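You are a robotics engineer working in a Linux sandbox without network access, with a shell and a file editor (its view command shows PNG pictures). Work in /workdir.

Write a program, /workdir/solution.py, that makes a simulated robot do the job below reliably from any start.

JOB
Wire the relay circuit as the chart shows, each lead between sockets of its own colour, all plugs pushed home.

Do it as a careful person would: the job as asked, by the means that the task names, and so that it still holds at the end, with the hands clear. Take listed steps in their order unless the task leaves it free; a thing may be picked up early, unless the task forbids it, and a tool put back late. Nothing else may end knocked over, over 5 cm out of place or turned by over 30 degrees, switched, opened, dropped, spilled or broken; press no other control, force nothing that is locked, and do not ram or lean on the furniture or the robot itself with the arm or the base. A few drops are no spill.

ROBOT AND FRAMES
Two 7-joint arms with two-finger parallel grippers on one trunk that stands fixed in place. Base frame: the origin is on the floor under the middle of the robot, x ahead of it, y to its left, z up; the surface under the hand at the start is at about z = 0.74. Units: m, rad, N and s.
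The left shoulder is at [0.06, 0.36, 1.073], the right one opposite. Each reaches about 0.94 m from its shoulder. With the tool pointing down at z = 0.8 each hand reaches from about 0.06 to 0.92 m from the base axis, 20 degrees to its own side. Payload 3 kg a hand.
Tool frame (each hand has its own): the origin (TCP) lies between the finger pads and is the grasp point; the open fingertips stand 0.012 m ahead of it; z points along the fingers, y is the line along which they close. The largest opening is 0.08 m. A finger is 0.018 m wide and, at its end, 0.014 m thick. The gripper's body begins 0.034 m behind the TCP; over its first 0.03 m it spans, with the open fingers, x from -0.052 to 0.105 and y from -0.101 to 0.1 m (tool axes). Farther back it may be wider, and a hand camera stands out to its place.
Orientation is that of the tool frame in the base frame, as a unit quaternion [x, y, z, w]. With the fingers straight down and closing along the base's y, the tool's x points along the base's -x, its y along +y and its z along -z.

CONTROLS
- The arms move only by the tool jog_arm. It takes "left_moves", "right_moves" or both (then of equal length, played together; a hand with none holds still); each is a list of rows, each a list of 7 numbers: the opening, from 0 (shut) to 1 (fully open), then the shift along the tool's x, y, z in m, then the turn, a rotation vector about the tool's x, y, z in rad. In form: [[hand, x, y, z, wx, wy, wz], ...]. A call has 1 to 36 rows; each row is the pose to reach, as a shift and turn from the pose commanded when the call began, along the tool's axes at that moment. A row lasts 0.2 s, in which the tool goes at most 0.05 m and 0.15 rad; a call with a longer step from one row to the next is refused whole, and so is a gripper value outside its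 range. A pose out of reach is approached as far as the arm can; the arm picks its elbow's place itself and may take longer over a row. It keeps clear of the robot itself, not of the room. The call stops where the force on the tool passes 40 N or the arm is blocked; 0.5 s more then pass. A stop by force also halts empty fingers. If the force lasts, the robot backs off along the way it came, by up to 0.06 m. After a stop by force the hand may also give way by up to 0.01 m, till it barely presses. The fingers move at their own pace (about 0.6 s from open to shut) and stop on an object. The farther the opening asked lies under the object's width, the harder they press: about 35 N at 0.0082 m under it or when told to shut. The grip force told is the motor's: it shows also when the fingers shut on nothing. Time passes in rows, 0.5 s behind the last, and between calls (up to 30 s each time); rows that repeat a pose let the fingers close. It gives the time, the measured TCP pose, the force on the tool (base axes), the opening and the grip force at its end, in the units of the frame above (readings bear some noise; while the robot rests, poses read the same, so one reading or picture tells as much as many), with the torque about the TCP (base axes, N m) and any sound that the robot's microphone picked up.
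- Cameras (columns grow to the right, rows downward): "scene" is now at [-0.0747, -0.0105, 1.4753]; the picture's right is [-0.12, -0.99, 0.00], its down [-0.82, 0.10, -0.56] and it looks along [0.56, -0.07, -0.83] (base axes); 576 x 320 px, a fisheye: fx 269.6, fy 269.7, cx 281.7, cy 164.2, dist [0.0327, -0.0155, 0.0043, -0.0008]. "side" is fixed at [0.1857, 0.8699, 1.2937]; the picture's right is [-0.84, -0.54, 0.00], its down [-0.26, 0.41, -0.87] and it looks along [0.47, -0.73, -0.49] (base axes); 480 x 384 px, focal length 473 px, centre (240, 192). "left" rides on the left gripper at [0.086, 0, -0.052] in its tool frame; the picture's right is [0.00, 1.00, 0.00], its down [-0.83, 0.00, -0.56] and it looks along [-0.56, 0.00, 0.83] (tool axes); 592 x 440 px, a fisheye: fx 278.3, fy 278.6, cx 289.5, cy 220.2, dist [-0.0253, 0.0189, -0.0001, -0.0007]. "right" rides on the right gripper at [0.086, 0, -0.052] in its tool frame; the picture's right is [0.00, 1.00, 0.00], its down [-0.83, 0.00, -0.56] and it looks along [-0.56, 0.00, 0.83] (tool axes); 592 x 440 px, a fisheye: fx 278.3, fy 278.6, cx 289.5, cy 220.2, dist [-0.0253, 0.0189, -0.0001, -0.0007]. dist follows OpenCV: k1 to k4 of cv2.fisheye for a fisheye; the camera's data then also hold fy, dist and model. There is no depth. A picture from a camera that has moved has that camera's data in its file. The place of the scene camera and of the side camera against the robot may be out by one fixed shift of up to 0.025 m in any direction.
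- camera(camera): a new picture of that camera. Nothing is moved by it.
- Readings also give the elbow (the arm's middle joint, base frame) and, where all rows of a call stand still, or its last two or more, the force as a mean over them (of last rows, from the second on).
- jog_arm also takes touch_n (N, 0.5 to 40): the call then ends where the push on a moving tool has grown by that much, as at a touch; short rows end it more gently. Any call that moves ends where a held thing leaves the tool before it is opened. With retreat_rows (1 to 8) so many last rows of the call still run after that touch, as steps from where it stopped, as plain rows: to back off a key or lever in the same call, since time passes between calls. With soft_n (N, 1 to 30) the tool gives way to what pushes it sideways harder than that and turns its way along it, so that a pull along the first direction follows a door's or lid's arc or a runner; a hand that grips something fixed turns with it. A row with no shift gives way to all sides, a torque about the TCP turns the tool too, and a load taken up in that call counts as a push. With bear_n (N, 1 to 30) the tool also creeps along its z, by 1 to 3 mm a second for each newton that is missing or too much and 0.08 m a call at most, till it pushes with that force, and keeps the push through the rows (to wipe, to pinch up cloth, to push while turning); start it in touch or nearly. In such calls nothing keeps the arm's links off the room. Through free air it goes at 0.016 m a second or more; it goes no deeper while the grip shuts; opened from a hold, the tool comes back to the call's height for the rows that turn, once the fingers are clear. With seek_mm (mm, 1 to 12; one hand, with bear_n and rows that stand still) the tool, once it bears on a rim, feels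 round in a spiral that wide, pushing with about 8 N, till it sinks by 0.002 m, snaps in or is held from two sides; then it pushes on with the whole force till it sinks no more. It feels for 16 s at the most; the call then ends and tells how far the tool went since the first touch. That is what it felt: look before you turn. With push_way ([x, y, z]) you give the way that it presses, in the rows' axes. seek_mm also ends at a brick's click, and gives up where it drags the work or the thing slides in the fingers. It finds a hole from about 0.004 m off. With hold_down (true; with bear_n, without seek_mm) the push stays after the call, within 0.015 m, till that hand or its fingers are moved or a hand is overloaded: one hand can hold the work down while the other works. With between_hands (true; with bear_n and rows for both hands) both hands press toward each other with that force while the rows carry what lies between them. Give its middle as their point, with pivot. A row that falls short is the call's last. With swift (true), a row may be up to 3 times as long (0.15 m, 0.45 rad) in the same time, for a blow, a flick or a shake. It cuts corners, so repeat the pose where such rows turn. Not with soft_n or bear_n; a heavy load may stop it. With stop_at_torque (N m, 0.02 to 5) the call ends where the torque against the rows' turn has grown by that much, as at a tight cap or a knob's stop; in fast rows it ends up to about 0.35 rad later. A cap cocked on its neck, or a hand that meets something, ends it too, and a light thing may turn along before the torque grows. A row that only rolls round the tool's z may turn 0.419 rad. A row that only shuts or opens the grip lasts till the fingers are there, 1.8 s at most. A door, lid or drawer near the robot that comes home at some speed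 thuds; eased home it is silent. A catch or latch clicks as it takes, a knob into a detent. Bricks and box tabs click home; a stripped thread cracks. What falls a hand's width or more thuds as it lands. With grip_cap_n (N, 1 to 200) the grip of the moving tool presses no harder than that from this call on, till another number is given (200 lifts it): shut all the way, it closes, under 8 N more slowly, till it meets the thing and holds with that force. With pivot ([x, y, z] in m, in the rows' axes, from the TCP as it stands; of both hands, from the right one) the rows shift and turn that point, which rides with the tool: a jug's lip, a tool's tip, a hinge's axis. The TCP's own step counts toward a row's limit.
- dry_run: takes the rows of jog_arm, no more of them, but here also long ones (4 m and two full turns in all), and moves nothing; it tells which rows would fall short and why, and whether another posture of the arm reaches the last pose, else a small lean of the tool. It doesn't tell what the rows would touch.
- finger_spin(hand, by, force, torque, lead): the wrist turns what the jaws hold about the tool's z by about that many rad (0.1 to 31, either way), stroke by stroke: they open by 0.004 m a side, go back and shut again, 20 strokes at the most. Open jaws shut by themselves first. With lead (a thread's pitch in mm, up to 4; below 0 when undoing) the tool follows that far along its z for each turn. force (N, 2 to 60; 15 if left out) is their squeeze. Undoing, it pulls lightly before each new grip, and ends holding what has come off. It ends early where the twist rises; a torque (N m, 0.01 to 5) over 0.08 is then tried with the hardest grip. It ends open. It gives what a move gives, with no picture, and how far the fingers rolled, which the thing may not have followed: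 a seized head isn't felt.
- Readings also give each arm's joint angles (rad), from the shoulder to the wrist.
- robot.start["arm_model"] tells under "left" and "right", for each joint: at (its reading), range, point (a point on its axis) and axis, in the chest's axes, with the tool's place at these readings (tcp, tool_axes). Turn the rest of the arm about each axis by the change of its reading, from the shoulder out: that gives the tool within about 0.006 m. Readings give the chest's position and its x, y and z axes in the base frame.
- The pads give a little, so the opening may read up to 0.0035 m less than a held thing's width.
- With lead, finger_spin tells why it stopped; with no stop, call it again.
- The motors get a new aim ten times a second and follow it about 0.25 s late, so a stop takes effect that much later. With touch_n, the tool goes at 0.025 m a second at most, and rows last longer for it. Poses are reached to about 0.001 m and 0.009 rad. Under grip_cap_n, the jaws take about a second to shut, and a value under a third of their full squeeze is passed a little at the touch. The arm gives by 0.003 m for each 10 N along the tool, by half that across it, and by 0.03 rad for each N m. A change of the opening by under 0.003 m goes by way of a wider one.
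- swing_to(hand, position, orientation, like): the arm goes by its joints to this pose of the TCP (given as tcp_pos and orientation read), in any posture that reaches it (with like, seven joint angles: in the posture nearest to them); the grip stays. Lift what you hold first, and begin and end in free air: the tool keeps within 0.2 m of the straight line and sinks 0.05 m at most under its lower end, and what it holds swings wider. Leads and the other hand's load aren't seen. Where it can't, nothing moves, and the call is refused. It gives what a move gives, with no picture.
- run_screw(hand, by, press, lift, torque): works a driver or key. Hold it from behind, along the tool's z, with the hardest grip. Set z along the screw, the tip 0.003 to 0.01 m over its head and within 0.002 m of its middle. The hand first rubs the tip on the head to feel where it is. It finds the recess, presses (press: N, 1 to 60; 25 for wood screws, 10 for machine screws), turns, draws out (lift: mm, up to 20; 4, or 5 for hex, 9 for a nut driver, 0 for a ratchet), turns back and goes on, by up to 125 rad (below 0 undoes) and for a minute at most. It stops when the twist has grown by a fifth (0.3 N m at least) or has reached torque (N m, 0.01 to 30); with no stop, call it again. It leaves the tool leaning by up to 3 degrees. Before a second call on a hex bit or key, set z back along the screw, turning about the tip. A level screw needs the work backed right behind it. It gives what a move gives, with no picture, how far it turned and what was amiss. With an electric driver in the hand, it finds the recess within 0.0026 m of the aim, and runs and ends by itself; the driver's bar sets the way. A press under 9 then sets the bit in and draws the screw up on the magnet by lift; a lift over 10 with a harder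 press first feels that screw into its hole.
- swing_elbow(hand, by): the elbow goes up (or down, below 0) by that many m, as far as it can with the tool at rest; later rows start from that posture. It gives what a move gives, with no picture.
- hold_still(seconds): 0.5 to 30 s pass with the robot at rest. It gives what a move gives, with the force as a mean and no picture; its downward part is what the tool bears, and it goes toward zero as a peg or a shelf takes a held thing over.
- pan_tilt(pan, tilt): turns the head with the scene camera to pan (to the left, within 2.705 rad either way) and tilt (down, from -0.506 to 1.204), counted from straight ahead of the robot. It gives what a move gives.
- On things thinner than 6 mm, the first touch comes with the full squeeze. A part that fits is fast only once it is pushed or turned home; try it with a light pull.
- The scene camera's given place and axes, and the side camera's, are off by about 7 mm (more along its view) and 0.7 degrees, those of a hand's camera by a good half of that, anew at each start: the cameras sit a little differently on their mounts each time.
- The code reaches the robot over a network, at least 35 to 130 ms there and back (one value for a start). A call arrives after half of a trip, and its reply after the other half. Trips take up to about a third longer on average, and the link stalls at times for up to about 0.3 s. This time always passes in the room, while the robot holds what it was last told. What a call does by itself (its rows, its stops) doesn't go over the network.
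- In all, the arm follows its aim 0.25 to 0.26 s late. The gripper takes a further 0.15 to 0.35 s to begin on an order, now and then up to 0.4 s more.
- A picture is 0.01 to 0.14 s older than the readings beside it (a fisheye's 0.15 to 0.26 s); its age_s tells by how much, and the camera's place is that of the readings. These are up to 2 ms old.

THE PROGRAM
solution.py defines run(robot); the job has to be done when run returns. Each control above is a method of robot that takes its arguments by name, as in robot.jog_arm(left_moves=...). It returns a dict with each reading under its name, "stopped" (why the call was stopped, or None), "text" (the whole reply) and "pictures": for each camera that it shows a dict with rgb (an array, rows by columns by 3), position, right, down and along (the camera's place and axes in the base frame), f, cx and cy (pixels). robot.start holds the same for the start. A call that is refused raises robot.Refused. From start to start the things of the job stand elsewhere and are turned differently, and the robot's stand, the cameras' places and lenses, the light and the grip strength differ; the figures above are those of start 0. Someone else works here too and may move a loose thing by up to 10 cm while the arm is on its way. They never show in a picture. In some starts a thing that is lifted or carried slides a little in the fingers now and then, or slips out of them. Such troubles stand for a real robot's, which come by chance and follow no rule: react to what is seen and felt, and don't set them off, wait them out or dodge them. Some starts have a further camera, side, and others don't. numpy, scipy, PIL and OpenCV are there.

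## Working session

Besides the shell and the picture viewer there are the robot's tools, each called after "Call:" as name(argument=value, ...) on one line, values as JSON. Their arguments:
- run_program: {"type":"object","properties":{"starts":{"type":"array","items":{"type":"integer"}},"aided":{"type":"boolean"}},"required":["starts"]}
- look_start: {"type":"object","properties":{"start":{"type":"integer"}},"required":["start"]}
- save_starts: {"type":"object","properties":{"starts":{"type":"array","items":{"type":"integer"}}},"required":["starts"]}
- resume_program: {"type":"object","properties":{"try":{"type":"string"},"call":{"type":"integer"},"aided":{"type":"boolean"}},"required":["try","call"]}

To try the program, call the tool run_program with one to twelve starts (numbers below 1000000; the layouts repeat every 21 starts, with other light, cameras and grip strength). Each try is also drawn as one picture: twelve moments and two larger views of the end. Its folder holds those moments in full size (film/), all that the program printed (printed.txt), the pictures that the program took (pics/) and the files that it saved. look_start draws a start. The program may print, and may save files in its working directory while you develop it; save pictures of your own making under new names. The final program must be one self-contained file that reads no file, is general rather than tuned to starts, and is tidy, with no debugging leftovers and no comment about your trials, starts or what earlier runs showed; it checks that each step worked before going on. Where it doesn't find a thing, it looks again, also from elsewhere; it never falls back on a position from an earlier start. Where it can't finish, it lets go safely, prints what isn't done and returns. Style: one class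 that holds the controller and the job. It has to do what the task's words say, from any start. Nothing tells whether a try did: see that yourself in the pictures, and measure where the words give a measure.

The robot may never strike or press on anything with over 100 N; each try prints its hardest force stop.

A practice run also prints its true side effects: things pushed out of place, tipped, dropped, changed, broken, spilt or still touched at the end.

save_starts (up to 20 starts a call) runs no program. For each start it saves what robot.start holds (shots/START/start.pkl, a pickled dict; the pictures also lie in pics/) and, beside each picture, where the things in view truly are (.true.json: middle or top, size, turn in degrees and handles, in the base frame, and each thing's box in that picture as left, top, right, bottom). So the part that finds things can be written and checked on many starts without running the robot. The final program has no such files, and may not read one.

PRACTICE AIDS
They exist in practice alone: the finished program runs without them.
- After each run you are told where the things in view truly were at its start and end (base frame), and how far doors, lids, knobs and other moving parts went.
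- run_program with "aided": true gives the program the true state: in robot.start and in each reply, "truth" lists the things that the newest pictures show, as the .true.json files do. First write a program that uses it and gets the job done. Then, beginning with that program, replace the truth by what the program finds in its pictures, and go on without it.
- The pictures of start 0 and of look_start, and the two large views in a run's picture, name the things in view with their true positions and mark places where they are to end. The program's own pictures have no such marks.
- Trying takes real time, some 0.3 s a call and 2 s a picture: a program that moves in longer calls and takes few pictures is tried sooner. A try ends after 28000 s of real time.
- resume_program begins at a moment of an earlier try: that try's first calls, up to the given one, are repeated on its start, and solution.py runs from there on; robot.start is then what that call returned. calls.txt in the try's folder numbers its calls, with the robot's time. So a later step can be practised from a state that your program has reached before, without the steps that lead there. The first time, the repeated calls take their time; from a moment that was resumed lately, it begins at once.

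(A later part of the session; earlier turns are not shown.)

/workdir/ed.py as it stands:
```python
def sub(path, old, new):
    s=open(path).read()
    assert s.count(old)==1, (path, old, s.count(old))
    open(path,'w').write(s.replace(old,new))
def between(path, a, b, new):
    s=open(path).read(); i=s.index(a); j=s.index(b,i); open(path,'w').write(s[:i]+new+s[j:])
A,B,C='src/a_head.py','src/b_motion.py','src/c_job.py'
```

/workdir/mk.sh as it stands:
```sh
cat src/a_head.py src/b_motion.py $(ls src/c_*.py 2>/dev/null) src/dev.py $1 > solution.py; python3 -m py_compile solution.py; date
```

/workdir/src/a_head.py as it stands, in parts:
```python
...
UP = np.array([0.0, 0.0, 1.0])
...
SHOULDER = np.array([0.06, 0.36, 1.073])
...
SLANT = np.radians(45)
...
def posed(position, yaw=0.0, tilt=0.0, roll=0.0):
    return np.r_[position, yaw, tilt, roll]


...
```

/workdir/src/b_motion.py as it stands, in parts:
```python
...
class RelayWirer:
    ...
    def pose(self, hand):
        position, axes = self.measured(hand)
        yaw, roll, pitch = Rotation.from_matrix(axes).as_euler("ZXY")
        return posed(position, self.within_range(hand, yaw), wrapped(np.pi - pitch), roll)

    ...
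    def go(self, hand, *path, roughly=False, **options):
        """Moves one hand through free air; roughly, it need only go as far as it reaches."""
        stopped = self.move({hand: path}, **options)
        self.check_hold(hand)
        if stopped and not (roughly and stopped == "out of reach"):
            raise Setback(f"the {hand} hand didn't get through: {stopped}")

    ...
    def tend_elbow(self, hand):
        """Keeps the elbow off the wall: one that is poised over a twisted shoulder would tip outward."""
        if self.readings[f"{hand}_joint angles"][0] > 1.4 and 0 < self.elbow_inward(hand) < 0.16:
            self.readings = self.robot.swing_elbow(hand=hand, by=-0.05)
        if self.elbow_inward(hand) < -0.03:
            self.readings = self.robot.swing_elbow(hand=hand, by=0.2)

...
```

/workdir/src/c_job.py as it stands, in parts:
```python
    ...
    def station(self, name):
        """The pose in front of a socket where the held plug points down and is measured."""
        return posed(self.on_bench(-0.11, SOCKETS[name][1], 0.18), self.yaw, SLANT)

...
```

```bash
cd /workdir; sed -n 300,600p src/c_job.py; cat src/dev.py
```

```text
        """Picks up the free plug of the lead in anchor, ready to go into a socket. Returns the hand.

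        A plug that leaves no room for the slanted hand is drawn away from the board. If it
        springs back, it is drawn away again and kept in the hand.
        """
        for attempt in range(3):
            y = (SOCKETS[anchor][1] + self.staging(anchor)[0]) / 2
            plugs, _ = self.lane_plugs(y, SOCKETS[anchor][2], 1)
            misses = sum(plug.colour == SOCKETS[anchor][2] for plug, _ in self.missed)
            if len(plugs) != 1 or misses > 2 or self.popped:
                break
            if misses < 2 and (hand := self.pick(plugs, SLANTED_HOLDS, self.socket(name))):
                return hand
            if attempt and (hand := self.pick(plugs, MIDDLE_HOLDS, self.socket(name))):
                self.draw_out(hand, anchor)
                self.swivel(hand)
                return hand
            if not (hand := self.pick(plugs, CARRYING_HOLDS, self.socket(anchor))):
                break
            self.draw_out(hand, anchor)
            self.let_go(hand)
        self.unplug(connection(anchor))
        raise Setback("the lead's free plug couldn't be had")

    # ---- Plugging in ----

    def station(self, name):
        """The pose in front of a socket where the held plug points down and is measured."""
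        return posed(self.on_bench(-0.11, SOCKETS[name][1], 0.18), self.yaw, SLANT)

    def measure_grip(self, hand, name, attempt):
        """The front face and pin of the plug held for a socket, in the tool frame, as both cameras show them."""
        helper, fits = OTHER[hand], []
        for angle in np.roll([115, 100, 127], -attempt):
            pose = aimed(self.pose(hand)[:3], 0.30, self.yaw + SIDE[hand] * np.radians(angle), np.radians(76))
            if self.reaches(helper, pose):
                views = self.look_from({helper: pose}) + [self.look(hand)]
                self.check_hold(hand)
                front, pin, fitted = self.fit_held(hand, SOCKETS[name][2], views, *self.in_hand(hand))
                if fitted >= 14:
                    fits.append((fitted + 6 * sits_well(name, front, pin), front, pin))
                if fitted >= 22 and sits_well(name, front, pin):
                    break
        self.withdraw(helper)
        if not fits:
            raise Setback("the held plug can't be made out")
        _, front, pin = max(fits, key=lambda fit: fit[0])
        if not sits_well(name, front, pin):
            self.missed.append((self.held[hand].plug, self.held[hand].hold))
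            raise Setback("the plug sits badly in the fingers")
        return front, pin

    def fit_held(self, hand, colour, views, front, pin):
        """The held plug's pose in the tool frame, and how many outline points fit in the first view."""
        position, axes = self.measured(hand)
        middle, aside = front - PLUG_BODY / 2 * pin, np.cross([0, 1, 0], pin)
        grid = np.array(list(itertools.product(np.arange(-12, 13, 2.0), np.arange(-8, 9, 2.0), np.arange(-24, 25, 6.0))))
        pins = unit(pin + np.tan(np.radians(grid[:, 2:])) * aside)
        fronts = middle + 0.001 * grid[:, :2] @ [pin, aside] + PLUG_BODY / 2 * pins
        scores = sum(plug_match(view, colour, position + fronts @ axes.T, pins @ axes.T) for view in views)
        best = np.argmax(scores - 0.001 * np.linalg.norm(grid * (1, 1, 0.3), axis=1))
        front, pin, fitted = fit_plug(views, colour, position + axes @ fronts[best], axes @ pins[best], axes[:, 1],
                                      np.array([0.004, 0.004, 0.001, 0.15, 0.03]))
        return (front - position) @ axes * (1, 0, 1), unit(pin @ axes * (1, 0, 1)), fitted[0]

    def seated_pose(self, name, front, pin):
        """The pose in which the hand holds its plug upright and home in a socket."""
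        pose = posed(self.socket(name) - PIN * UP, self.yaw, tilt_over(name, pin))
        return shifted(pose, -tool_axes(pose) @ (front + PIN * pin))

    def draping_path(self, hand, seated, anchor):
        """A way that draws a lead in anchor nearly taut behind the back row, so its slack falls there."""
        side, (x, y), goal = SIDE[hand], SOCKETS[anchor][:2], self.from_board(seated[:3])[1]

        def taut(*way):
            return np.array([x, y, BOARD_TOP + 0.025]) + SPAN * unit(np.array(way))

        for far in (0.12, 0.09, 0.06):
            places = (taut(-0.06, (goal - y) / 3, 0.3), taut(far - x, 0.03 * side, 0.28),
                      (far, (y + goal) / 2 + 0.02 * side, 0.20))
            path = [posed(self.on_bench(*place), *seated[3:5]) for place in places]
            if self.reaches(hand, *(shifted(pose, 0.015 * heading(self.yaw)) for pose in path)):
                return path + [shifted(seated, 0.10 * UP)]
        return []

    def descend(self, hand, seated, anchor):
        """Brings the held plug over its socket. If the lead catches on the way, it backs out and tells so."""
        path = self.draping_path(hand, seated, anchor) if anchor else []
        path += [shifted(seated, height * UP) for height in (0.065, PIN + 0.02)]
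        for index, pose in enumerate(path):
            self.go(hand, pose, step=0.03)
            if self.popped:
                raise Setback("the lead's other plug was pulled loose")
            if np.linalg.norm(self.readings[f"{hand}_wrist_force"]) > 7:
                self.go(hand, *path[index::-1], step=0.03)
                return False
            if pose[2] > SHOULDER[2]:
                self.tend_elbow(hand)
        return True

    def sweep(self, hand, seated, furrow):
        """Clears a socket of cables by ploughing along a furrow, with the pin just above the board."""
        path = [shifted(seated, turn(self.yaw * UP) @ [x / 1000, y / 1000, PIN + 0.002]) for x, y in furrow]
        self.go(hand, shifted(path[0], 0.018 * UP), path[0], step=0.01)
        if self.move({hand: path[1:]}, step=0.005, touch_n=4):
            self.go(hand, *(shifted(pose, 0.03 * UP) for pose in (self.pose(hand), path[-1])), step=0.01)

    def push_home(self, hand, seated):
        """Feels for the hole and pushes the plug in. Tells if it snapped home."""
        start = shifted(seated, (PIN + 0.003) * UP)
        self.go(hand, start, step=0.01)
        self.settle(hand, start, 0.0006)
        self.move({hand: [self.pose(hand)]}, rest=2, bear_n=16, seek_mm=4,
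                  push_way=(-UP @ self.measured(hand)[1]).tolist())
        return self.heard("snap") and self.pose(hand)[2] - seated[2] < 0.004

    def plug_in(self, hand, name, anchor=None):
        """Turns the held plug pin down, pushes it home in a socket and lets go."""
        here, station = self.pose(hand), self.station(name)
        # Tilting over closer to the shoulder would fold the arm and swing its elbow out.
        path = [posed(np.r_[here[:2], BENCH_Z + 0.12], here[3], -SLANT / 2), posed(station[:3], self.yaw)]
        for attempt, furrow in enumerate((None, *FURROWS)):
            self.go(hand, *path, station, step=0.03)
            seated = self.seated_pose(name, *self.measure_grip(hand, name, attempt))
            if not self.descend(hand, seated, anchor):
                path = []
                continue
            if furrow:
                self.sweep(hand, seated, furrow)
            if self.push_home(hand, seated):
                break
            self.go(hand, shifted(self.pose(hand), 0.03 * UP), step=0.005)
            self.popped = False
            path = [shifted(seated, 0.08 * UP)]
        else:
            self.balks[name] += 1
            raise Setback(f"the plug didn't go home in {name}")
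        self.plugged[name] = Seat(self.pose(hand), self.readings[f"{hand}_joint angles"], self.held[hand])
        self.release(hand)
        back = -0.05 * tool_axes(seated)[:, 2]
        self.go(hand, shifted(self.pose(hand), back), step=0.025)
        self.go(hand, shifted(self.pose(hand), back + 0.11 * UP), step=0.025)

    def retreat(self, hand, name):
        """Brings a held plug back from over a socket, and the hand upright."""
        self.go(hand, posed(self.station(name)[:3] + 0.03 * UP, self.yaw), step=0.03, roughly=True)
        self.tend_elbow(hand)

    # ---- Unplugging ----

    def draw(self, name):
        """Draws a plug out of its socket. Returns the hand that holds it."""
        pose, joints, grasp = self.plugged[name]
        hand, back = grasp.hand, -0.05 * tool_axes(pose)[:, 2]
        self.withdraw(OTHER[hand])
        self.swing(hand, shifted(pose, 2 * back + 0.11 * UP), joints)
        self.opening[hand] = PICK_OPENING
        self.go(hand, shifted(pose, back))
        self.go(hand, pose, step=0.01)
        self.settle(hand, pose, 0.001)
        self.grip(hand, 0)
        self.held[hand] = grasp
        del self.plugged[name]
        self.go(hand, shifted(self.pose(hand), (PIN + 0.01) * UP), step=0.003)
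        self.go(hand, shifted(self.pose(hand), 0.06 * UP))
        self.retreat(hand, name)
        return hand

    def take_off(self, ends):
        """Takes a lead off the board, after the later ones that are in the way. Returns the hand that holds it."""
        for later in WIRING[:WIRING.index(ends):-1]:
            if any(under_gripper(*pair) for pair in itertools.product(self.filled(later), ends)):
                self.park(self.take_off(later), PARKING[0])
        anchor, *others = self.filled(ends)
        for name in others:
            hand = self.draw(name)
            self.draw_out(hand, anchor)
            self.let_go(hand)
        return self.draw(anchor)

    def unplug(self, ends):
        """Takes a lead off and lays it out the other way up, so that its slack falls differently next time."""
        self.lay_out(self.take_off(ends), -0.26, *self.staging(ends[0])[::-1])

    def uncover(self, name):
        """Takes off the lead that is bound for a socket, and the one whose cable is seen lying on it."""
        view, = self.view_board([(*SOCKETS[name][:2], 0, 32)])
        rim = self.socket(name) + 0.014 * np.array([heading(yaw) for yaw in np.linspace(0, 2 * np.pi, 60)])
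        suspects = [other for other in self.plugged if in_mask(view, view["masks"][SOCKETS[other][2]], rim).sum() > 2]
        nearest = min(suspects, key=lambda other: np.linalg.norm(self.socket(other) - self.socket(name)), default=name)
        own, covering = connection(name), connection(nearest)
        if own != covering and self.filled(own):
            self.park(self.take_off(own), PARKING[-1])
        if self.filled(covering):
            self.unplug(covering)
        del self.balks[name]

    # ---- The job ----

    def connect(self, ends):
        """Joins two sockets with a lead of their colour."""
        if not self.filled(ends):
            self.stage(ends[0])
            self.popped = False
            self.plug_in(self.take_head(ends[0]), ends[0])
        anchor, other = ends if ends[0] in self.plugged else ends[::-1]
        self.plug_in(self.take_tail(anchor, other), other, anchor)

    def inspect(self):
        """Looks at the board and forgets each plug that isn't standing in its socket.

        A plug that cables cross in every view is there if it shows more than the board behind it does.
        """
        doubtful, body = dict.fromkeys(self.plugged, 0.0), np.linspace(0.01, 0.03, 11)[:, None] * UP
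        inward = -30 if self.board[1] > 0 else 30
        for view in self.view_board([(0, 0, 0, 50), (0, 0.09, -20, 40), (0, -0.09, 20, 40), (0, 0, inward, 60)]):
            view["screens"] = []
            for name in list(doubtful):
                own, bare = (in_mask(view, mask, self.socket(name) + body).mean()
                             for mask in (view["masks"][SOCKETS[name][2]], ~view["masks"].any(0)))
                doubtful[name] += own - bare
                if own > 0.7:
                    del doubtful[name]
            if not doubtful:
                return
        if gone := [name for name, evidence in doubtful.items() if evidence < 0]:
            self.plugged = {name: seat for name, seat in self.plugged.items() if name not in gone}
            raise Setback(f"no plug stands in {', '.join(gone)}")

    def recover(self, name):
        """Empties the hands, laying a held plug down in front of a socket, and raises them."""
        for hand in SIDE:
            if self.held[hand] and self.holds(hand):
                with suppress(*self.troubles):
                    if self.pose(hand)[2] < BENCH_Z + 0.15:
                        self.go(hand, shifted(self.pose(hand), 0.06 * UP), step=0.01)
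                    self.withdraw(OTHER[hand])
                    if self.pose(hand)[4] > SLANT / 2:
                        self.retreat(hand, name)
                    self.draw_out(hand, name)
                    self.let_go(hand)
            if self.opening[hand] == 0:
                self.release(hand)
        self.clear_hands()

    def clear_hands(self):
        for hand in SIDE:
            with suppress(*self.troubles):
                self.withdraw(hand)

    def filled(self, ends):
        return [name for name in ends if name in self.plugged]

    def missing(self):
        return [ends for ends in WIRING if len(self.filled(ends)) < 2]

    def wire(self):
        """Makes the chart's connections one after another and ends with the hands clear."""
        setbacks = Counter()
        while self.missing() and setbacks[self.missing()[0]] < PATIENCE:
            ends = self.missing()[0]
            try:
                if covered := [name for name in ends if self.balks[name] > 1]:
                    self.uncover(covered[0])
                else:
                    self.connect(ends)
                self.inspect()
            except self.troubles as trouble:
                print(f"{ends[0]} to {ends[1]}: {trouble}")
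                setbacks[ends] += 1
                self.recover(max(ends, key=lambda name: name in self.plugged))
        self.clear_hands()

    def work(self):
        """Does the job and says what is left undone."""
        for _ in range(3):
            try:
                self.find_board()
            except self.troubles as trouble:
                print(f"Finding the board: {trouble}")
            else:
                self.wire()
                break
        for ends in self.missing():
            print(f"Not done: {ends[0]} to {ends[1]}")
        if not self.missing():
            print("All six leads are plugged in.")


def run(robot):
    RelayWirer(robot).work()


import pickle, time, sys, traceback
np.set_printoptions(precision=4, suppress=True, linewidth=170)
class Spy:
    def __init__(s, robot):
        s.r=robot; s.start=robot.start; s.Refused=robot.Refused; s.shots=[]; s.tag=''; s.t0=time.time(); s.n=0; s.last=robot.start
    def __getattr__(s, name):
        f=getattr(s.r,name)
        def call(**kw):
            t=time.time(); rep=f(**kw)
            if name!='dry_run': s.n+=1
            if name not in('dry_run','camera'): s.last=rep
            if name=='dry_run' and 'short' in rep['text']: print('   dry:',rep['text'][:150])
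            if name=='camera':
                c=kw['camera']; d=dict(rep['pictures'][c]); d['cam']=c; d['tag']=sys._getframe(2).f_code.co_name+'/'+sys._getframe(4).f_code.co_name; d['truth']=rep.get('truth')
                d['rep']={k:v for k,v in s.last.items() if k not in('pictures','truth','text')}; d['n']=s.n
                w=getattr(s,'w',None)
                if w is not None: d['state']=dict(board=w.board,yaw=w.yaw,mount=dict(w.mount),plugged={k:None for k in w.plugged},held={h:(w.in_hand(h) if w.held[h] else None) for h in SIDE},opening=dict(w.opening))
                s.shots.append(d); print('   [%d] shot %d %s %s'%(s.n,len(s.shots)-1,c,d['tag']))
            elif name!='dry_run':
                hs=[h for h in SIDE if h+'_moves' in kw or kw.get('hand')==h]
                who=[f.name for f in traceback.extract_stack()[:-1] if f.name not in('move','go')][-1]
                print('   [%d] %s t=%.1f real %.0f/%.0f'%(s.n,who,rep['time'],time.time()-t,time.time()-s.t0),*['%s%d %s F%s op%.1f elb%s'%(h[0].upper(),len(kw.get(h+'_moves',[])),rep[h+'_tcp_pos'],rep.get(h+'_mean force',rep[h+'_wrist_force']),rep[h+'_opening']*1000,np.round(rep[h+'_elbow'][1],2))+' q'+str(np.round(rep[h+'_joint angles'],1)[[0,1,2,4,5]].tolist()) for h in hs],(rep['stopped'] or '')[:110],rep.get('heard',''),
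                      *[k+':'+str(v) for k,v in rep.items() if not k.startswith(('left_','right_','chest','head','stopped','left joints','right joints')) and k not in('text','time','truth','pictures','heard')])
            return rep
        return call
    def save(s): pickle.dump(s.shots,open('shots.pkl','wb'))
```

```bash
cd /workdir; cat > p1.py <<'EOF'
from ed import *
sub(C,'''        grid = np.array(list(itertools.product(np.arange(-12, 13, 2.0), np.arange(-8, 9, 2.0), np.arange(-24, 25, 6.0))))
''','''        grid = np.array(list(itertools.product(range(-12, 13, 2), range(-8, 9, 2), range(-24, 25, 6))))
''')
sub(C,'''        self.go(hand, posed(self.station(name)[:3] + 0.03 * UP, self.yaw), step=0.03, roughly=True)
        self.tend_elbow(hand)
''','''        for tilt in (SLANT / 2, 0):
            self.go(hand, posed(self.station(name)[:3] + 0.03 * UP, self.yaw, tilt), step=0.03, roughly=True)
            self.tend_elbow(hand)
''')
sub(C,'''        for index, pose in enumerate(path):
            self.go(hand, pose, step=0.03)
''','''        for index, pose in enumerate(path):
            high = pose[2] > SHOULDER[2]
            self.go(hand, pose, step=0.03, roughly=high)
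''')
sub(C,'''            if pose[2] > SHOULDER[2]:
                self.tend_elbow(hand)
''','''            if high:
                self.tend_elbow(hand)
''')
EOF
PYTHONPATH=. python3 p1.py; mkdir -p old/v8; cp src/*.py old/v8/; sed -i 's/^FORCE=1/FORCE=0/' e14.py; sh mk.sh e14.py; awk 'length>120' src/[abc]_*.py
```

```text
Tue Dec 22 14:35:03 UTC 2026
```

Call:
run_program(starts=[102,103,104,107,108,109,111,114,116,117,119,122], aided=false)

```text
start 102: the program ran to its end; ended at 1139 s after 692 calls; force stops 0; side effects: none; picture: runs/028_start102/film.png
truly, at the start (base frame, m): red lead middle [0.629, 0.489, 0.743]; red plug middle [0.512, 0.448, 0.746], turned 118.0 degrees; red plug middle [0.53, 0.414, 0.746], turned 118.0 degrees; yellow lead middle [0.635, 0.254, 0.743]; yellow plug middle [0.517, 0.29, 0.746], turned 82.0 degrees; yellow plug middle [0.511, 0.253, 0.746], turned 82.0 degrees; blue lead middle [0.637, 0.148, 0.796]; blue plug middle [0.541, 0.161, 0.746], turned 89.0 degrees; blue plug middle [0.54, 0.123, 0.746], turned 89.0 degrees; red lead middle [0.615, -0.185, 0.743]; red plug middle [0.543, -0.082, 0.746], turned 55.0 degrees; red plug middle [0.521, -0.113, 0.746], turned 55.0 degrees; yellow lead middle [0.639, -0.228, 0.744]; yellow plug middle [0.519, -0.189, 0.746], turned 95.0 degrees; yellow plug middle [0.523, -0.227, 0.746], turned 95.0 degrees; blue lead middle [0.833, -0.441, 0.743]
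truly, at the end (base frame, m): red lead middle [0.786, 0.127, 0.835]; red plug middle [0.721, 0.161, 0.812], turned -107.0 degrees; red plug middle [0.721, 0.088, 0.812], turned 85.0 degrees; yellow lead middle [0.758, -0.046, 0.85]; yellow plug middle [0.671, -0.048, 0.812], turned 96.0 degrees; yellow plug middle [0.721, -0.121, 0.812], turned 101.0 degrees; blue lead middle [0.735, -0.017, 0.847]; blue plug middle [0.671, 0.046, 0.812], turned 44.0 degrees; blue plug middle [0.671, -0.121, 0.812], turned 81.0 degrees; red lead middle [0.752, 0.01, 0.833]; red plug middle [0.721, 0.046, 0.812], turned -120.0 degrees; red plug middle [0.721, -0.048, 0.812], turned 90.0 degrees; yellow lead middle [0.702, 0.032, 0.833]; yellow plug middle [0.671, 0.161, 0.812], turned -105.0 degrees; yellow plug middle [0.721, -0.006, 0.812], turned 57.0 degrees; blue lead middle [0.742, 0.046, 0.837]
All six leads are plugged in.
plugged 12 real 1725

start 103: the program ran to its end; ended at 954 s after 596 calls; force stops 0; side effects: none; picture: runs/028_start103/film.png
truly, at the start (base frame, m): red lead middle [0.643, 0.338, 0.743]; red plug middle [0.533, 0.3, 0.746], turned 104.0 degrees; red plug middle [0.542, 0.263, 0.746], turned 104.0 degrees; yellow lead middle [0.808, 0.313, 0.743]; yellow plug middle [0.686, 0.335, 0.746], turned 89.0 degrees; yellow plug middle [0.685, 0.297, 0.746], turned 89.0 degrees; blue lead middle [0.775, 0.21, 0.743]; blue plug middle [0.652, 0.231, 0.746], turned 89.0 degrees; blue plug middle [0.652, 0.193, 0.746], turned 89.0 degrees; red lead middle [0.636, -0.13, 0.794]; red plug middle [0.543, -0.159, 0.746], turned 107.0 degrees; red plug middle [0.555, -0.196, 0.746], turned 107.0 degrees; yellow lead middle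 [0.816, -0.382, 0.743]; yellow plug middle [0.708, -0.32, 0.747], turned 68.0 degrees; yellow plug middle [0.695, -0.356, 0.746], turned 69.0 degrees; blue lead middle [0.659, -0.323, 0.743]
truly, at the end (base frame, m): red lead middle [0.773, 0.11, 0.815]; red plug middle [0.721, 0.111, 0.812], turned 84.0 degrees; red plug middle [0.721, 0.038, 0.812], turned 106.0 degrees; yellow lead middle [0.758, 0.039, 0.84]; yellow plug middle [0.671, 0.111, 0.812], turned -57.0 degrees; yellow plug middle [0.721, -0.056, 0.812], turned 100.0 degrees; blue lead middle [0.734, -0.007, 0.841]; blue plug middle [0.671, 0.038, 0.812], turned -37.0 degrees; blue plug middle [0.671, -0.056, 0.812], turned 92.0 degrees; red lead middle [0.785, -0.036, 0.829]; red plug middle [0.721, -0.004, 0.812], turned 73.0 degrees; red plug middle [0.721, -0.098, 0.812], turned 114.0 degrees; yellow lead middle [0.756, -0.093, 0.845]; yellow plug middle [0.671, -0.098, 0.812], turned 90.0 degrees; yellow plug middle [0.721, -0.171, 0.812], turned 96.0 degrees; blue lead middle [0.74, -0.085, 0.861]
VALVE Y+ to RELAY 14: the right hand didn't get through: out of reach
All six leads are plugged in.
plugged 12 real 1462

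start 104: the program ran to its end; ended at 1223 s after 696 calls; force stops 0; side effects: none; picture: runs/028_start104/film.png
truly, at the start (base frame, m): red lead middle [0.644, 0.344, 0.743]; red plug middle [0.533, 0.363, 0.746], turned 70.0 degrees; red plug middle [0.52, 0.328, 0.746], turned 70.0 degrees; yellow lead middle [0.724, 0.297, 0.743]; yellow plug middle [0.603, 0.323, 0.746], turned 87.0 degrees; yellow plug middle [0.601, 0.285, 0.746], turned 87.0 degrees; blue lead middle [0.607, 0.234, 0.743]; blue plug middle [0.485, 0.203, 0.746], turned 121.0 degrees; blue plug middle [0.504, 0.171, 0.746], turned 121.0 degrees; red lead middle [0.564, -0.231, 0.743]; red plug middle [0.489, -0.13, 0.746], turned 65.0 degrees; red plug middle [0.474, -0.164, 0.746], turned 65.0 degrees; yellow lead middle [0.59, -0.397, 0.743]; yellow plug middle [0.494, -0.318, 0.746], turned 60.0 degrees; yellow plug middle [0.475, -0.351, 0.746], turned 60.0 degrees; blue lead middle [0.795, -0.516, 0.743]
truly, at the end (base frame, m): red lead middle [0.723, 0.115, 0.817]; red plug middle [0.671, 0.111, 0.812], turned 96.0 degrees; red plug middle [0.671, 0.038, 0.812], turned 112.0 degrees; yellow lead middle [0.706, -0.102, 0.836]; yellow plug middle [0.621, -0.098, 0.812], turned -8.0 degrees; yellow plug middle [0.671, -0.171, 0.812], turned 97.0 degrees; blue lead middle [0.639, -0.059, 0.86]; blue plug middle [0.621, 0.038, 0.812], turned -81.0 degrees; blue plug middle [0.621, -0.056, 0.812], turned 79.0 degrees; red lead middle [0.656, -0.089, 0.827]; red plug middle [0.671, -0.004, 0.812], turned -126.0 degrees; red plug middle [0.671, -0.098, 0.812], turned 81.0 degrees; yellow lead middle [0.706, 0.027, 0.844]; yellow plug middle [0.621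, 0.111, 0.812], turned -35.0 degrees; yellow plug middle [0.671, -0.056, 0.812], turned 105.0 degrees; blue lead middle [0.679, -0.101, 0.844]
All six leads are plugged in.
plugged 12 real 1964

start 107: the program ran to its end; ended at 1177 s after 729 calls; force stops 1, the hardest at 40 N; side effects: none; picture: runs/028_start107/film.png
truly, at the start (base frame, m): red lead middle [0.725, 0.545, 0.743]; red plug middle [0.614, 0.49, 0.746], turned 125.0 degrees; red plug middle [0.636, 0.459, 0.746], turned 125.0 degrees; yellow lead middle [0.627, 0.244, 0.743]; yellow plug middle [0.518, 0.261, 0.746], turned 67.0 degrees; yellow plug middle [0.503, 0.226, 0.746], turned 67.0 degrees; blue lead middle [0.557, 0.208, 0.745]; blue plug middle [0.457, 0.151, 0.746], turned 113.0 degrees; blue plug middle [0.472, 0.116, 0.746], turned 113.0 degrees; red lead middle [0.7, -0.244, 0.743]; red plug middle [0.581, -0.208, 0.746], turned 82.0 degrees; red plug middle [0.577, -0.246, 0.746], turned 82.0 degrees; yellow lead middle [0.802, -0.325, 0.743]; yellow plug middle [0.681, -0.312, 0.747], turned -101.0 degrees; yellow plug middle [0.685, -0.344, 0.749], turned -72.0 degrees; blue lead middle [0.684, -0.351, 0.743]
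truly, at the end (base frame, m): red lead middle [0.696, 0.009, 0.832]; red plug middle [0.671, 0.046, 0.812], turned -129.0 degrees; red plug middle [0.671, -0.048, 0.812], turned 87.0 degrees; yellow lead middle [0.701, 0.115, 0.838]; yellow plug middle [0.621, 0.161, 0.812], turned 118.0 degrees; yellow plug middle [0.671, -0.006, 0.812], turned 98.0 degrees; blue lead middle [0.675, 0.084, 0.837]; blue plug middle [0.621, 0.088, 0.812], turned 70.0 degrees; blue plug middle [0.621, -0.006, 0.812], turned 121.0 degrees; red lead middle [0.732, 0.131, 0.819]; red plug middle [0.671, 0.161, 0.812], turned 78.0 degrees; red plug middle [0.671, 0.088, 0.812], turned 92.0 degrees; yellow lead middle [0.692, -0.041, 0.84]; yellow plug middle [0.621, -0.048, 0.812], turned 31.0 degrees; yellow plug middle [0.671, -0.121, 0.812], turned -96.0 degrees; blue lead middle [0.596, -0.057, 0.839]
All six leads are plugged in.
plugged 12 real 1717

start 108: the program ran to its end; ended at 1229 s after 712 calls; force stops 0; side effects: none; picture: runs/028_start108/film.png
truly, at the start (base frame, m): red lead middle [0.688, 0.408, 0.743]; red plug middle [0.575, 0.458, 0.746], turned 75.0 degrees; red plug middle [0.565, 0.421, 0.746], turned 75.0 degrees; yellow lead middle [0.641, 0.26, 0.743]; yellow plug middle [0.532, 0.311, 0.746], turned 73.0 degrees; yellow plug middle [0.516, 0.277, 0.746], turned 74.0 degrees; blue lead middle [0.607, 0.203, 0.746]; blue plug middle [0.547, 0.181, 0.746], turned 55.0 degrees; blue plug middle [0.525, 0.15, 0.746], turned 55.0 degrees; red lead middle [0.607, -0.159, 0.743]; red plug middle [0.541, -0.09, 0.746], turned 117.0 degrees; red plug middle [0.558, -0.124, 0.746], turned 117.0 degrees; yellow lead middle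 [0.752, -0.244, 0.743]; yellow plug middle [0.628, -0.249, 0.746], turned 101.0 degrees; yellow plug middle [0.636, -0.286, 0.746], turned 101.0 degrees; blue lead middle [0.795, -0.427, 0.743]
truly, at the end (base frame, m): red lead middle [0.784, 0.131, 0.817]; red plug middle [0.721, 0.161, 0.812], turned 100.0 degrees; red plug middle [0.721, 0.088, 0.812], turned 97.0 degrees; yellow lead middle [0.754, 0.097, 0.837]; yellow plug middle [0.671, 0.161, 0.812], turned 10.0 degrees; yellow plug middle [0.721, -0.006, 0.812], turned 96.0 degrees; blue lead middle [0.7, 0.0, 0.845]; blue plug middle [0.671, 0.046, 0.812], turned 104.0 degrees; blue plug middle [0.671, -0.121, 0.812], turned 108.0 degrees; red lead middle [0.667, 0.006, 0.818]; red plug middle [0.721, 0.046, 0.812], turned -98.0 degrees; red plug middle [0.721, -0.048, 0.812], turned 73.0 degrees; yellow lead middle [0.759, -0.052, 0.835]; yellow plug middle [0.671, -0.048, 0.812], turned 68.0 degrees; yellow plug middle [0.721, -0.121, 0.812], turned 94.0 degrees; blue lead middle [0.641, 0.0, 0.832]
RELAY A1 to SENSOR OUT: the plug sits badly in the fingers
All six leads are plugged in.
plugged 12 real 1949

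start 109: the program ran to its end; ended at 1086 s after 685 calls; force stops 0; side effects: none; picture: runs/028_start109/film.png
truly, at the start (base frame, m): red lead middle [0.606, 0.331, 0.743]; red plug middle [0.483, 0.35, 0.746], turned 90.0 degrees; red plug middle [0.483, 0.312, 0.746], turned 90.0 degrees; yellow lead middle [0.608, 0.212, 0.743]; yellow plug middle [0.486, 0.235, 0.746], turned 88.0 degrees; yellow plug middle [0.485, 0.197, 0.746], turned 88.0 degrees; blue lead middle [0.56, 0.175, 0.75]; blue plug middle [0.446, 0.13, 0.746], turned 121.0 degrees; blue plug middle [0.465, 0.097, 0.746], turned 121.0 degrees; red lead middle [0.611, -0.251, 0.743]; red plug middle [0.506, -0.185, 0.746], turned 90.0 degrees; red plug middle [0.506, -0.223, 0.746], turned 90.0 degrees; yellow lead middle [0.6, -0.347, 0.743]; yellow plug middle [0.476, -0.337, 0.746], turned 94.0 degrees; yellow plug middle [0.479, -0.374, 0.746], turned 94.0 degrees; blue lead middle [0.797, -0.374, 0.743]
truly, at the end (base frame, m): red lead middle [0.708, 0.105, 0.828]; red plug middle [0.671, 0.111, 0.812], turned -123.0 degrees; red plug middle [0.671, 0.038, 0.812], turned 96.0 degrees; yellow lead middle [0.7, -0.099, 0.841]; yellow plug middle [0.621, -0.098, 0.812], turned -100.0 degrees; yellow plug middle [0.671, -0.171, 0.812], turned 99.0 degrees; blue lead middle [0.631, -0.059, 0.872]; blue plug middle [0.621, 0.038, 0.812], turned -73.0 degrees; blue plug middle [0.621, -0.056, 0.812], turned 103.0 degrees; red lead middle [0.646, -0.084, 0.836]; red plug middle [0.671, -0.004, 0.812], turned -79.0 degrees; red plug middle [0.671, -0.098, 0.812], turned 78.0 degrees; yellow lead middle [0.705, 0.03, 0.861]; yellow plug middle [0.621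, 0.111, 0.812], turned -125.0 degrees; yellow plug middle [0.671, -0.056, 0.812], turned 95.0 degrees; blue lead middle [0.675, -0.098, 0.842]
VALVE Y- to SUPPLY 0V b: the plug sits badly in the fingers
All six leads are plugged in.
plugged 12 real 1796

start 111: the program ran to its end; ended at 1106 s after 685 calls; force stops 0; side effects: none; picture: runs/028_start111/film.png
truly, at the start (base frame, m): red lead middle [0.812, 0.314, 0.743]; red plug middle [0.701, 0.369, 0.746], turned 72.0 degrees; red plug middle [0.69, 0.333, 0.746], turned 72.0 degrees; yellow lead middle [0.619, 0.284, 0.743]; yellow plug middle [0.497, 0.259, 0.746], turned 112.0 degrees; yellow plug middle [0.511, 0.224, 0.746], turned 112.0 degrees; blue lead middle [0.584, 0.153, 0.743]; blue plug middle [0.526, 0.114, 0.746], turned 59.0 degrees; blue plug middle [0.507, 0.081, 0.746], turned 59.0 degrees; red lead middle [0.783, -0.332, 0.743]; red plug middle [0.68, -0.309, 0.746], turned 80.0 degrees; red plug middle [0.674, -0.346, 0.746], turned 80.0 degrees; yellow lead middle [0.664, -0.388, 0.743]; yellow plug middle [0.548, -0.346, 0.746], turned 79.0 degrees; yellow plug middle [0.54, -0.383, 0.746], turned 79.0 degrees; blue lead middle [0.791, -0.488, 0.743]
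truly, at the end (base frame, m): red lead middle [0.733, -0.103, 0.83]; red plug middle [0.671, -0.054, 0.812], turned -79.0 degrees; red plug middle [0.671, -0.148, 0.812], turned 90.0 degrees; yellow lead middle [0.706, -0.159, 0.84]; yellow plug middle [0.621, -0.148, 0.812], turned -80.0 degrees; yellow plug middle [0.671, -0.221, 0.812], turned 96.0 degrees; blue lead middle [0.673, -0.028, 0.838]; blue plug middle [0.621, -0.106, 0.812], turned 90.0 degrees; blue plug middle [0.621, -0.012, 0.812], turned 83.0 degrees; red lead middle [0.717, 0.058, 0.817]; red plug middle [0.671, 0.061, 0.812], turned 101.0 degrees; red plug middle [0.671, -0.012, 0.812], turned 96.0 degrees; yellow lead middle [0.702, -0.01, 0.839]; yellow plug middle [0.621, 0.061, 0.812], turned -124.0 degrees; yellow plug middle [0.671, -0.106, 0.812], turned 100.0 degrees; blue lead middle [0.688, -0.149, 0.868]
RELAY A2 to SUPPLY 0V a: a plug slipped out of the right hand
RELAY A2 to SUPPLY 0V a: the fingers met something above the bench
TAKE OFF RELAY A2
RELAY A2 to SUPPLY 0V a: the lead's free plug couldn't be had
All six leads are plugged in.
plugged 12 real 1688

start 114: the program ran to its end; ended at 978 s after 597 calls; force stops 0; side effects: none; picture: runs/028_start114/film.png
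truly, at the start (base frame, m): red lead middle [0.767, 0.438, 0.743]; red plug middle [0.655, 0.385, 0.746], turned 124.0 degrees; red plug middle [0.676, 0.354, 0.746], turned 124.0 degrees; yellow lead middle [0.615, 0.247, 0.743]; yellow plug middle [0.493, 0.223, 0.746], turned 110.0 degrees; yellow plug middle [0.506, 0.187, 0.746], turned 110.0 degrees; blue lead middle [0.608, 0.038, 0.806]; blue plug middle [0.518, 0.081, 0.746], turned 91.0 degrees; blue plug middle [0.519, 0.044, 0.746], turned 91.0 degrees; red lead middle [0.634, -0.31, 0.743]; red plug middle [0.521, -0.257, 0.746], turned 78.0 degrees; red plug middle [0.513, -0.294, 0.746], turned 78.0 degrees; yellow lead middle [0.806, -0.405, 0.743]; yellow plug middle [0.68, -0.4, 0.746], turned 111.0 degrees; yellow plug middle [0.693, -0.436, 0.746], turned 111.0 degrees; blue lead middle [0.677, -0.543, 0.743]
truly, at the end (base frame, m): red lead middle [0.699, 0.044, 0.834]; red plug middle [0.671, 0.061, 0.812], turned -125.0 degrees; red plug middle [0.671, -0.012, 0.812], turned 93.0 degrees; yellow lead middle [0.704, -0.153, 0.835]; yellow plug middle [0.621, -0.148, 0.812], turned -58.0 degrees; yellow plug middle [0.671, -0.221, 0.812], turned 98.0 degrees; blue lead middle [0.681, -0.072, 0.863]; blue plug middle [0.621, -0.012, 0.812], turned -3.0 degrees; blue plug middle [0.621, -0.106, 0.812], turned -34.0 degrees; red lead middle [0.736, -0.102, 0.816]; red plug middle [0.671, -0.054, 0.812], turned 106.0 degrees; red plug middle [0.671, -0.148, 0.812], turned 97.0 degrees; yellow lead middle [0.619, -0.055, 0.823]; yellow plug middle [0.621, 0.061, 0.812], turned -119.0 degrees; yellow plug middle [0.671, -0.106, 0.812], turned 79.0 degrees; blue lead middle [0.687, -0.148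, 0.851]
All six leads are plugged in.
plugged 12 real 1451

start 116: the program ran to its end; ended at 1059 s after 663 calls; force stops 0; side effects: none; picture: runs/028_start116/film.png
truly, at the start (base frame, m): red lead middle [0.619, 0.292, 0.743]; red plug middle [0.502, 0.33, 0.746], turned 77.0 degrees; red plug middle [0.494, 0.293, 0.746], turned 77.0 degrees; yellow lead middle [0.738, 0.232, 0.743]; yellow plug middle [0.618, 0.264, 0.746], turned 84.0 degrees; yellow plug middle [0.614, 0.226, 0.746], turned 84.0 degrees; blue lead middle [0.605, 0.137, 0.743]; blue plug middle [0.486, 0.122, 0.746], turned 96.0 degrees; blue plug middle [0.49, 0.084, 0.746], turned 96.0 degrees; red lead middle [0.593, -0.299, 0.743]; red plug middle [0.509, -0.209, 0.746], turned 51.0 degrees; red plug middle [0.485, -0.238, 0.746], turned 51.0 degrees; yellow lead middle [0.783, -0.385, 0.747]; yellow plug middle [0.715, -0.368, 0.747], turned 107.0 degrees; yellow plug middle [0.725, -0.405, 0.746], turned 105.0 degrees; blue lead middle [0.672, -0.378, 0.744]
truly, at the end (base frame, m): red lead middle [0.733, 0.023, 0.823]; red plug middle [0.671, 0.061, 0.812], turned -35.0 degrees; red plug middle [0.671, -0.012, 0.812], turned 91.0 degrees; yellow lead middle [0.706, -0.012, 0.834]; yellow plug middle [0.621, 0.061, 0.812], turned -34.0 degrees; yellow plug middle [0.671, -0.106, 0.812], turned 98.0 degrees; blue lead middle [0.69, -0.127, 0.859]; blue plug middle [0.621, -0.054, 0.812], turned 109.0 degrees; blue plug middle [0.621, -0.221, 0.812], turned 123.0 degrees; red lead middle [0.736, -0.097, 0.821]; red plug middle [0.671, -0.054, 0.812], turned 107.0 degrees; red plug middle [0.671, -0.148, 0.812], turned 96.0 degrees; yellow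 lead middle [0.644, -0.233, 0.855]; yellow plug middle [0.621, -0.148, 0.812], turned -96.0 degrees; yellow plug middle [0.671, -0.221, 0.812], turned 84.0 degrees; blue lead middle [0.602, -0.094, 0.828]
VALVE Y+ to RELAY 14: the lead doesn't lie alone in front of the board
VALVE Y+ to RELAY 14: the plug sits badly in the fingers
All six leads are plugged in.
plugged 12 real 1659

start 117: the program ran to its end; ended at 950 s after 566 calls; force stops 0; side effects: none; picture: runs/028_start117/film.png
truly, at the start (base frame, m): red lead middle [0.639, 0.512, 0.743]; red plug middle [0.512, 0.503, 0.746], turned 100.0 degrees; red plug middle [0.527, 0.475, 0.746], turned 98.0 degrees; yellow lead middle [0.593, 0.433, 0.743]; yellow plug middle [0.475, 0.399, 0.746], turned 115.0 degrees; yellow plug middle [0.489, 0.364, 0.746], turned 118.0 degrees; blue lead middle [0.686, 0.419, 0.743]; blue plug middle [0.576, 0.362, 0.746], turned 126.0 degrees; blue plug middle [0.598, 0.331, 0.746], turned 126.0 degrees; red lead middle [0.56, -0.121, 0.743]; red plug middle [0.488, -0.06, 0.746], turned 125.0 degrees; red plug middle [0.51, -0.091, 0.746], turned 125.0 degrees; yellow lead middle [0.624, -0.218, 0.743]; yellow plug middle [0.501, -0.224, 0.746], turned 102.0 degrees; yellow plug middle [0.508, -0.262, 0.746], turned 102.0 degrees; blue lead middle [0.728, -0.282, 0.743]
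truly, at the end (base frame, m): red lead middle [0.734, 0.182, 0.818]; red plug middle [0.671, 0.211, 0.812], turned 63.0 degrees; red plug middle [0.671, 0.138, 0.812], turned 105.0 degrees; yellow lead middle [0.714, -0.008, 0.838]; yellow plug middle [0.621, 0.002, 0.812], turned 92.0 degrees; yellow plug middle [0.671, -0.071, 0.812], turned 94.0 degrees; blue lead middle [0.633, 0.042, 0.854]; blue plug middle [0.621, 0.138, 0.812], turned -98.0 degrees; blue plug middle [0.621, 0.044, 0.812], turned 90.0 degrees; red lead middle [0.722, 0.04, 0.82]; red plug middle [0.671, 0.096, 0.812], turned -84.0 degrees; red plug middle [0.671, 0.002, 0.812], turned 79.0 degrees; yellow lead middle [0.71, 0.143, 0.833]; yellow plug middle [0.621, 0.211, 0.812], turned 90.0 degrees; yellow plug middle [0.671, 0.044, 0.812], turned 99.0 degrees; blue lead middle [0.67, 0.017, 0.844]
All six leads are plugged in.
plugged 12 real 1392

start 119: the program ran to its end; ended at 912 s after 622 calls; force stops 0; side effects: none; picture: runs/028_start119/film.png
truly, at the start (base frame, m): red lead middle [0.761, 0.514, 0.743]; red plug middle [0.646, 0.469, 0.746], turned 120.0 degrees; red plug middle [0.665, 0.436, 0.746], turned 120.0 degrees; yellow lead middle [0.713, 0.265, 0.743]; yellow plug middle [0.59, 0.277, 0.746], turned 93.0 degrees; yellow plug middle [0.592, 0.239, 0.746], turned 93.0 degrees; blue lead middle [0.789, 0.244, 0.75]; blue plug middle [0.686, 0.301, 0.746], turned 58.0 degrees; blue plug middle [0.666, 0.269, 0.747], turned 58.0 degrees; red lead middle [0.662, -0.176, 0.743]; red plug middle [0.57, -0.092, 0.746], turned 81.0 degrees; red plug middle [0.564, -0.129, 0.746], turned 81.0 degrees; yellow lead middle [0.818, -0.315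, 0.743]; yellow plug middle [0.698, -0.285, 0.746], turned 85.0 degrees; yellow plug middle [0.694, -0.323, 0.746], turned 85.0 degrees; blue lead middle [0.671, -0.393, 0.743]
truly, at the end (base frame, m): red lead middle [0.834, 0.126, 0.815]; red plug middle [0.771, 0.161, 0.812], turned 94.0 degrees; red plug middle [0.771, 0.088, 0.812], turned 101.0 degrees; yellow lead middle [0.808, 0.089, 0.832]; yellow plug middle [0.721, 0.161, 0.812], turned 68.0 degrees; yellow plug middle [0.771, -0.006, 0.812], turned 100.0 degrees; blue lead middle [0.785, 0.071, 0.838]; blue plug middle [0.721, 0.088, 0.812], turned 93.0 degrees; blue plug middle [0.721, -0.006, 0.812], turned 113.0 degrees; red lead middle [0.747, -0.041, 0.826]; red plug middle [0.771, 0.046, 0.812], turned -83.0 degrees; red plug middle [0.771, -0.048, 0.812], turned 71.0 degrees; yellow lead middle [0.762, -0.064, 0.84]; yellow plug middle [0.721, -0.048, 0.812], turned -118.0 degrees; yellow plug middle [0.771, -0.121, 0.812], turned 96.0 degrees; blue lead middle [0.779, -0.054, 0.842]
All six leads are plugged in.
plugged 12 real 1413

start 122: the program ran to its end; ended at 896 s after 554 calls; force stops 0; side effects: none; picture: runs/028_start122/film.png
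truly, at the start (base frame, m): red lead middle [0.796, 0.414, 0.743]; red plug middle [0.678, 0.375, 0.746], turned 117.0 degrees; red plug middle [0.696, 0.341, 0.746], turned 117.0 degrees; yellow lead middle [0.649, 0.281, 0.743]; yellow plug middle [0.525, 0.294, 0.746], turned 93.0 degrees; yellow plug middle [0.527, 0.256, 0.746], turned 93.0 degrees; blue lead middle [0.78, 0.177, 0.743]; blue plug middle [0.657, 0.191, 0.746], turned 91.0 degrees; blue plug middle [0.657, 0.153, 0.746], turned 91.0 degrees; red lead middle [0.637, -0.296, 0.743]; red plug middle [0.512, -0.31, 0.746], turned 123.0 degrees; red plug middle [0.532, -0.342, 0.746], turned 123.0 degrees; yellow lead middle [0.754, -0.328, 0.743]; yellow plug middle [0.643, -0.387, 0.746], turned 129.0 degrees; yellow plug middle [0.667, -0.417, 0.746], turned 129.0 degrees; blue lead middle [0.609, -0.439, 0.743]
truly, at the end (base frame, m): red lead middle [0.698, 0.037, 0.83]; red plug middle [0.671, 0.061, 0.812], turned -138.0 degrees; red plug middle [0.671, -0.012, 0.812], turned 93.0 degrees; yellow lead middle [0.71, -0.012, 0.849]; yellow plug middle [0.621, 0.061, 0.812], turned -76.0 degrees; yellow plug middle [0.671, -0.106, 0.812], turned 98.0 degrees; blue lead middle [0.686, -0.056, 0.857]; blue plug middle [0.621, -0.012, 0.812], turned 0.0 degrees; blue plug middle [0.621, -0.106, 0.812], turned 88.0 degrees; red lead middle [0.643, -0.143, 0.828]; red plug middle [0.671, -0.054, 0.812], turned -102.0 degrees; red plug middle [0.671, -0.148, 0.812], turned 78.0 degrees; yellow lead middle [0.679, -0.162, 0.831]; yellow plug middle [0.621, -0.148, 0.812], turned -107.0 degrees; yellow plug middle [0.671, -0.221, 0.812], turned 92.0 degrees; blue lead middle [0.68, -0.154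, 0.848]
All six leads are plugged in.
plugged 12 real 1310
```

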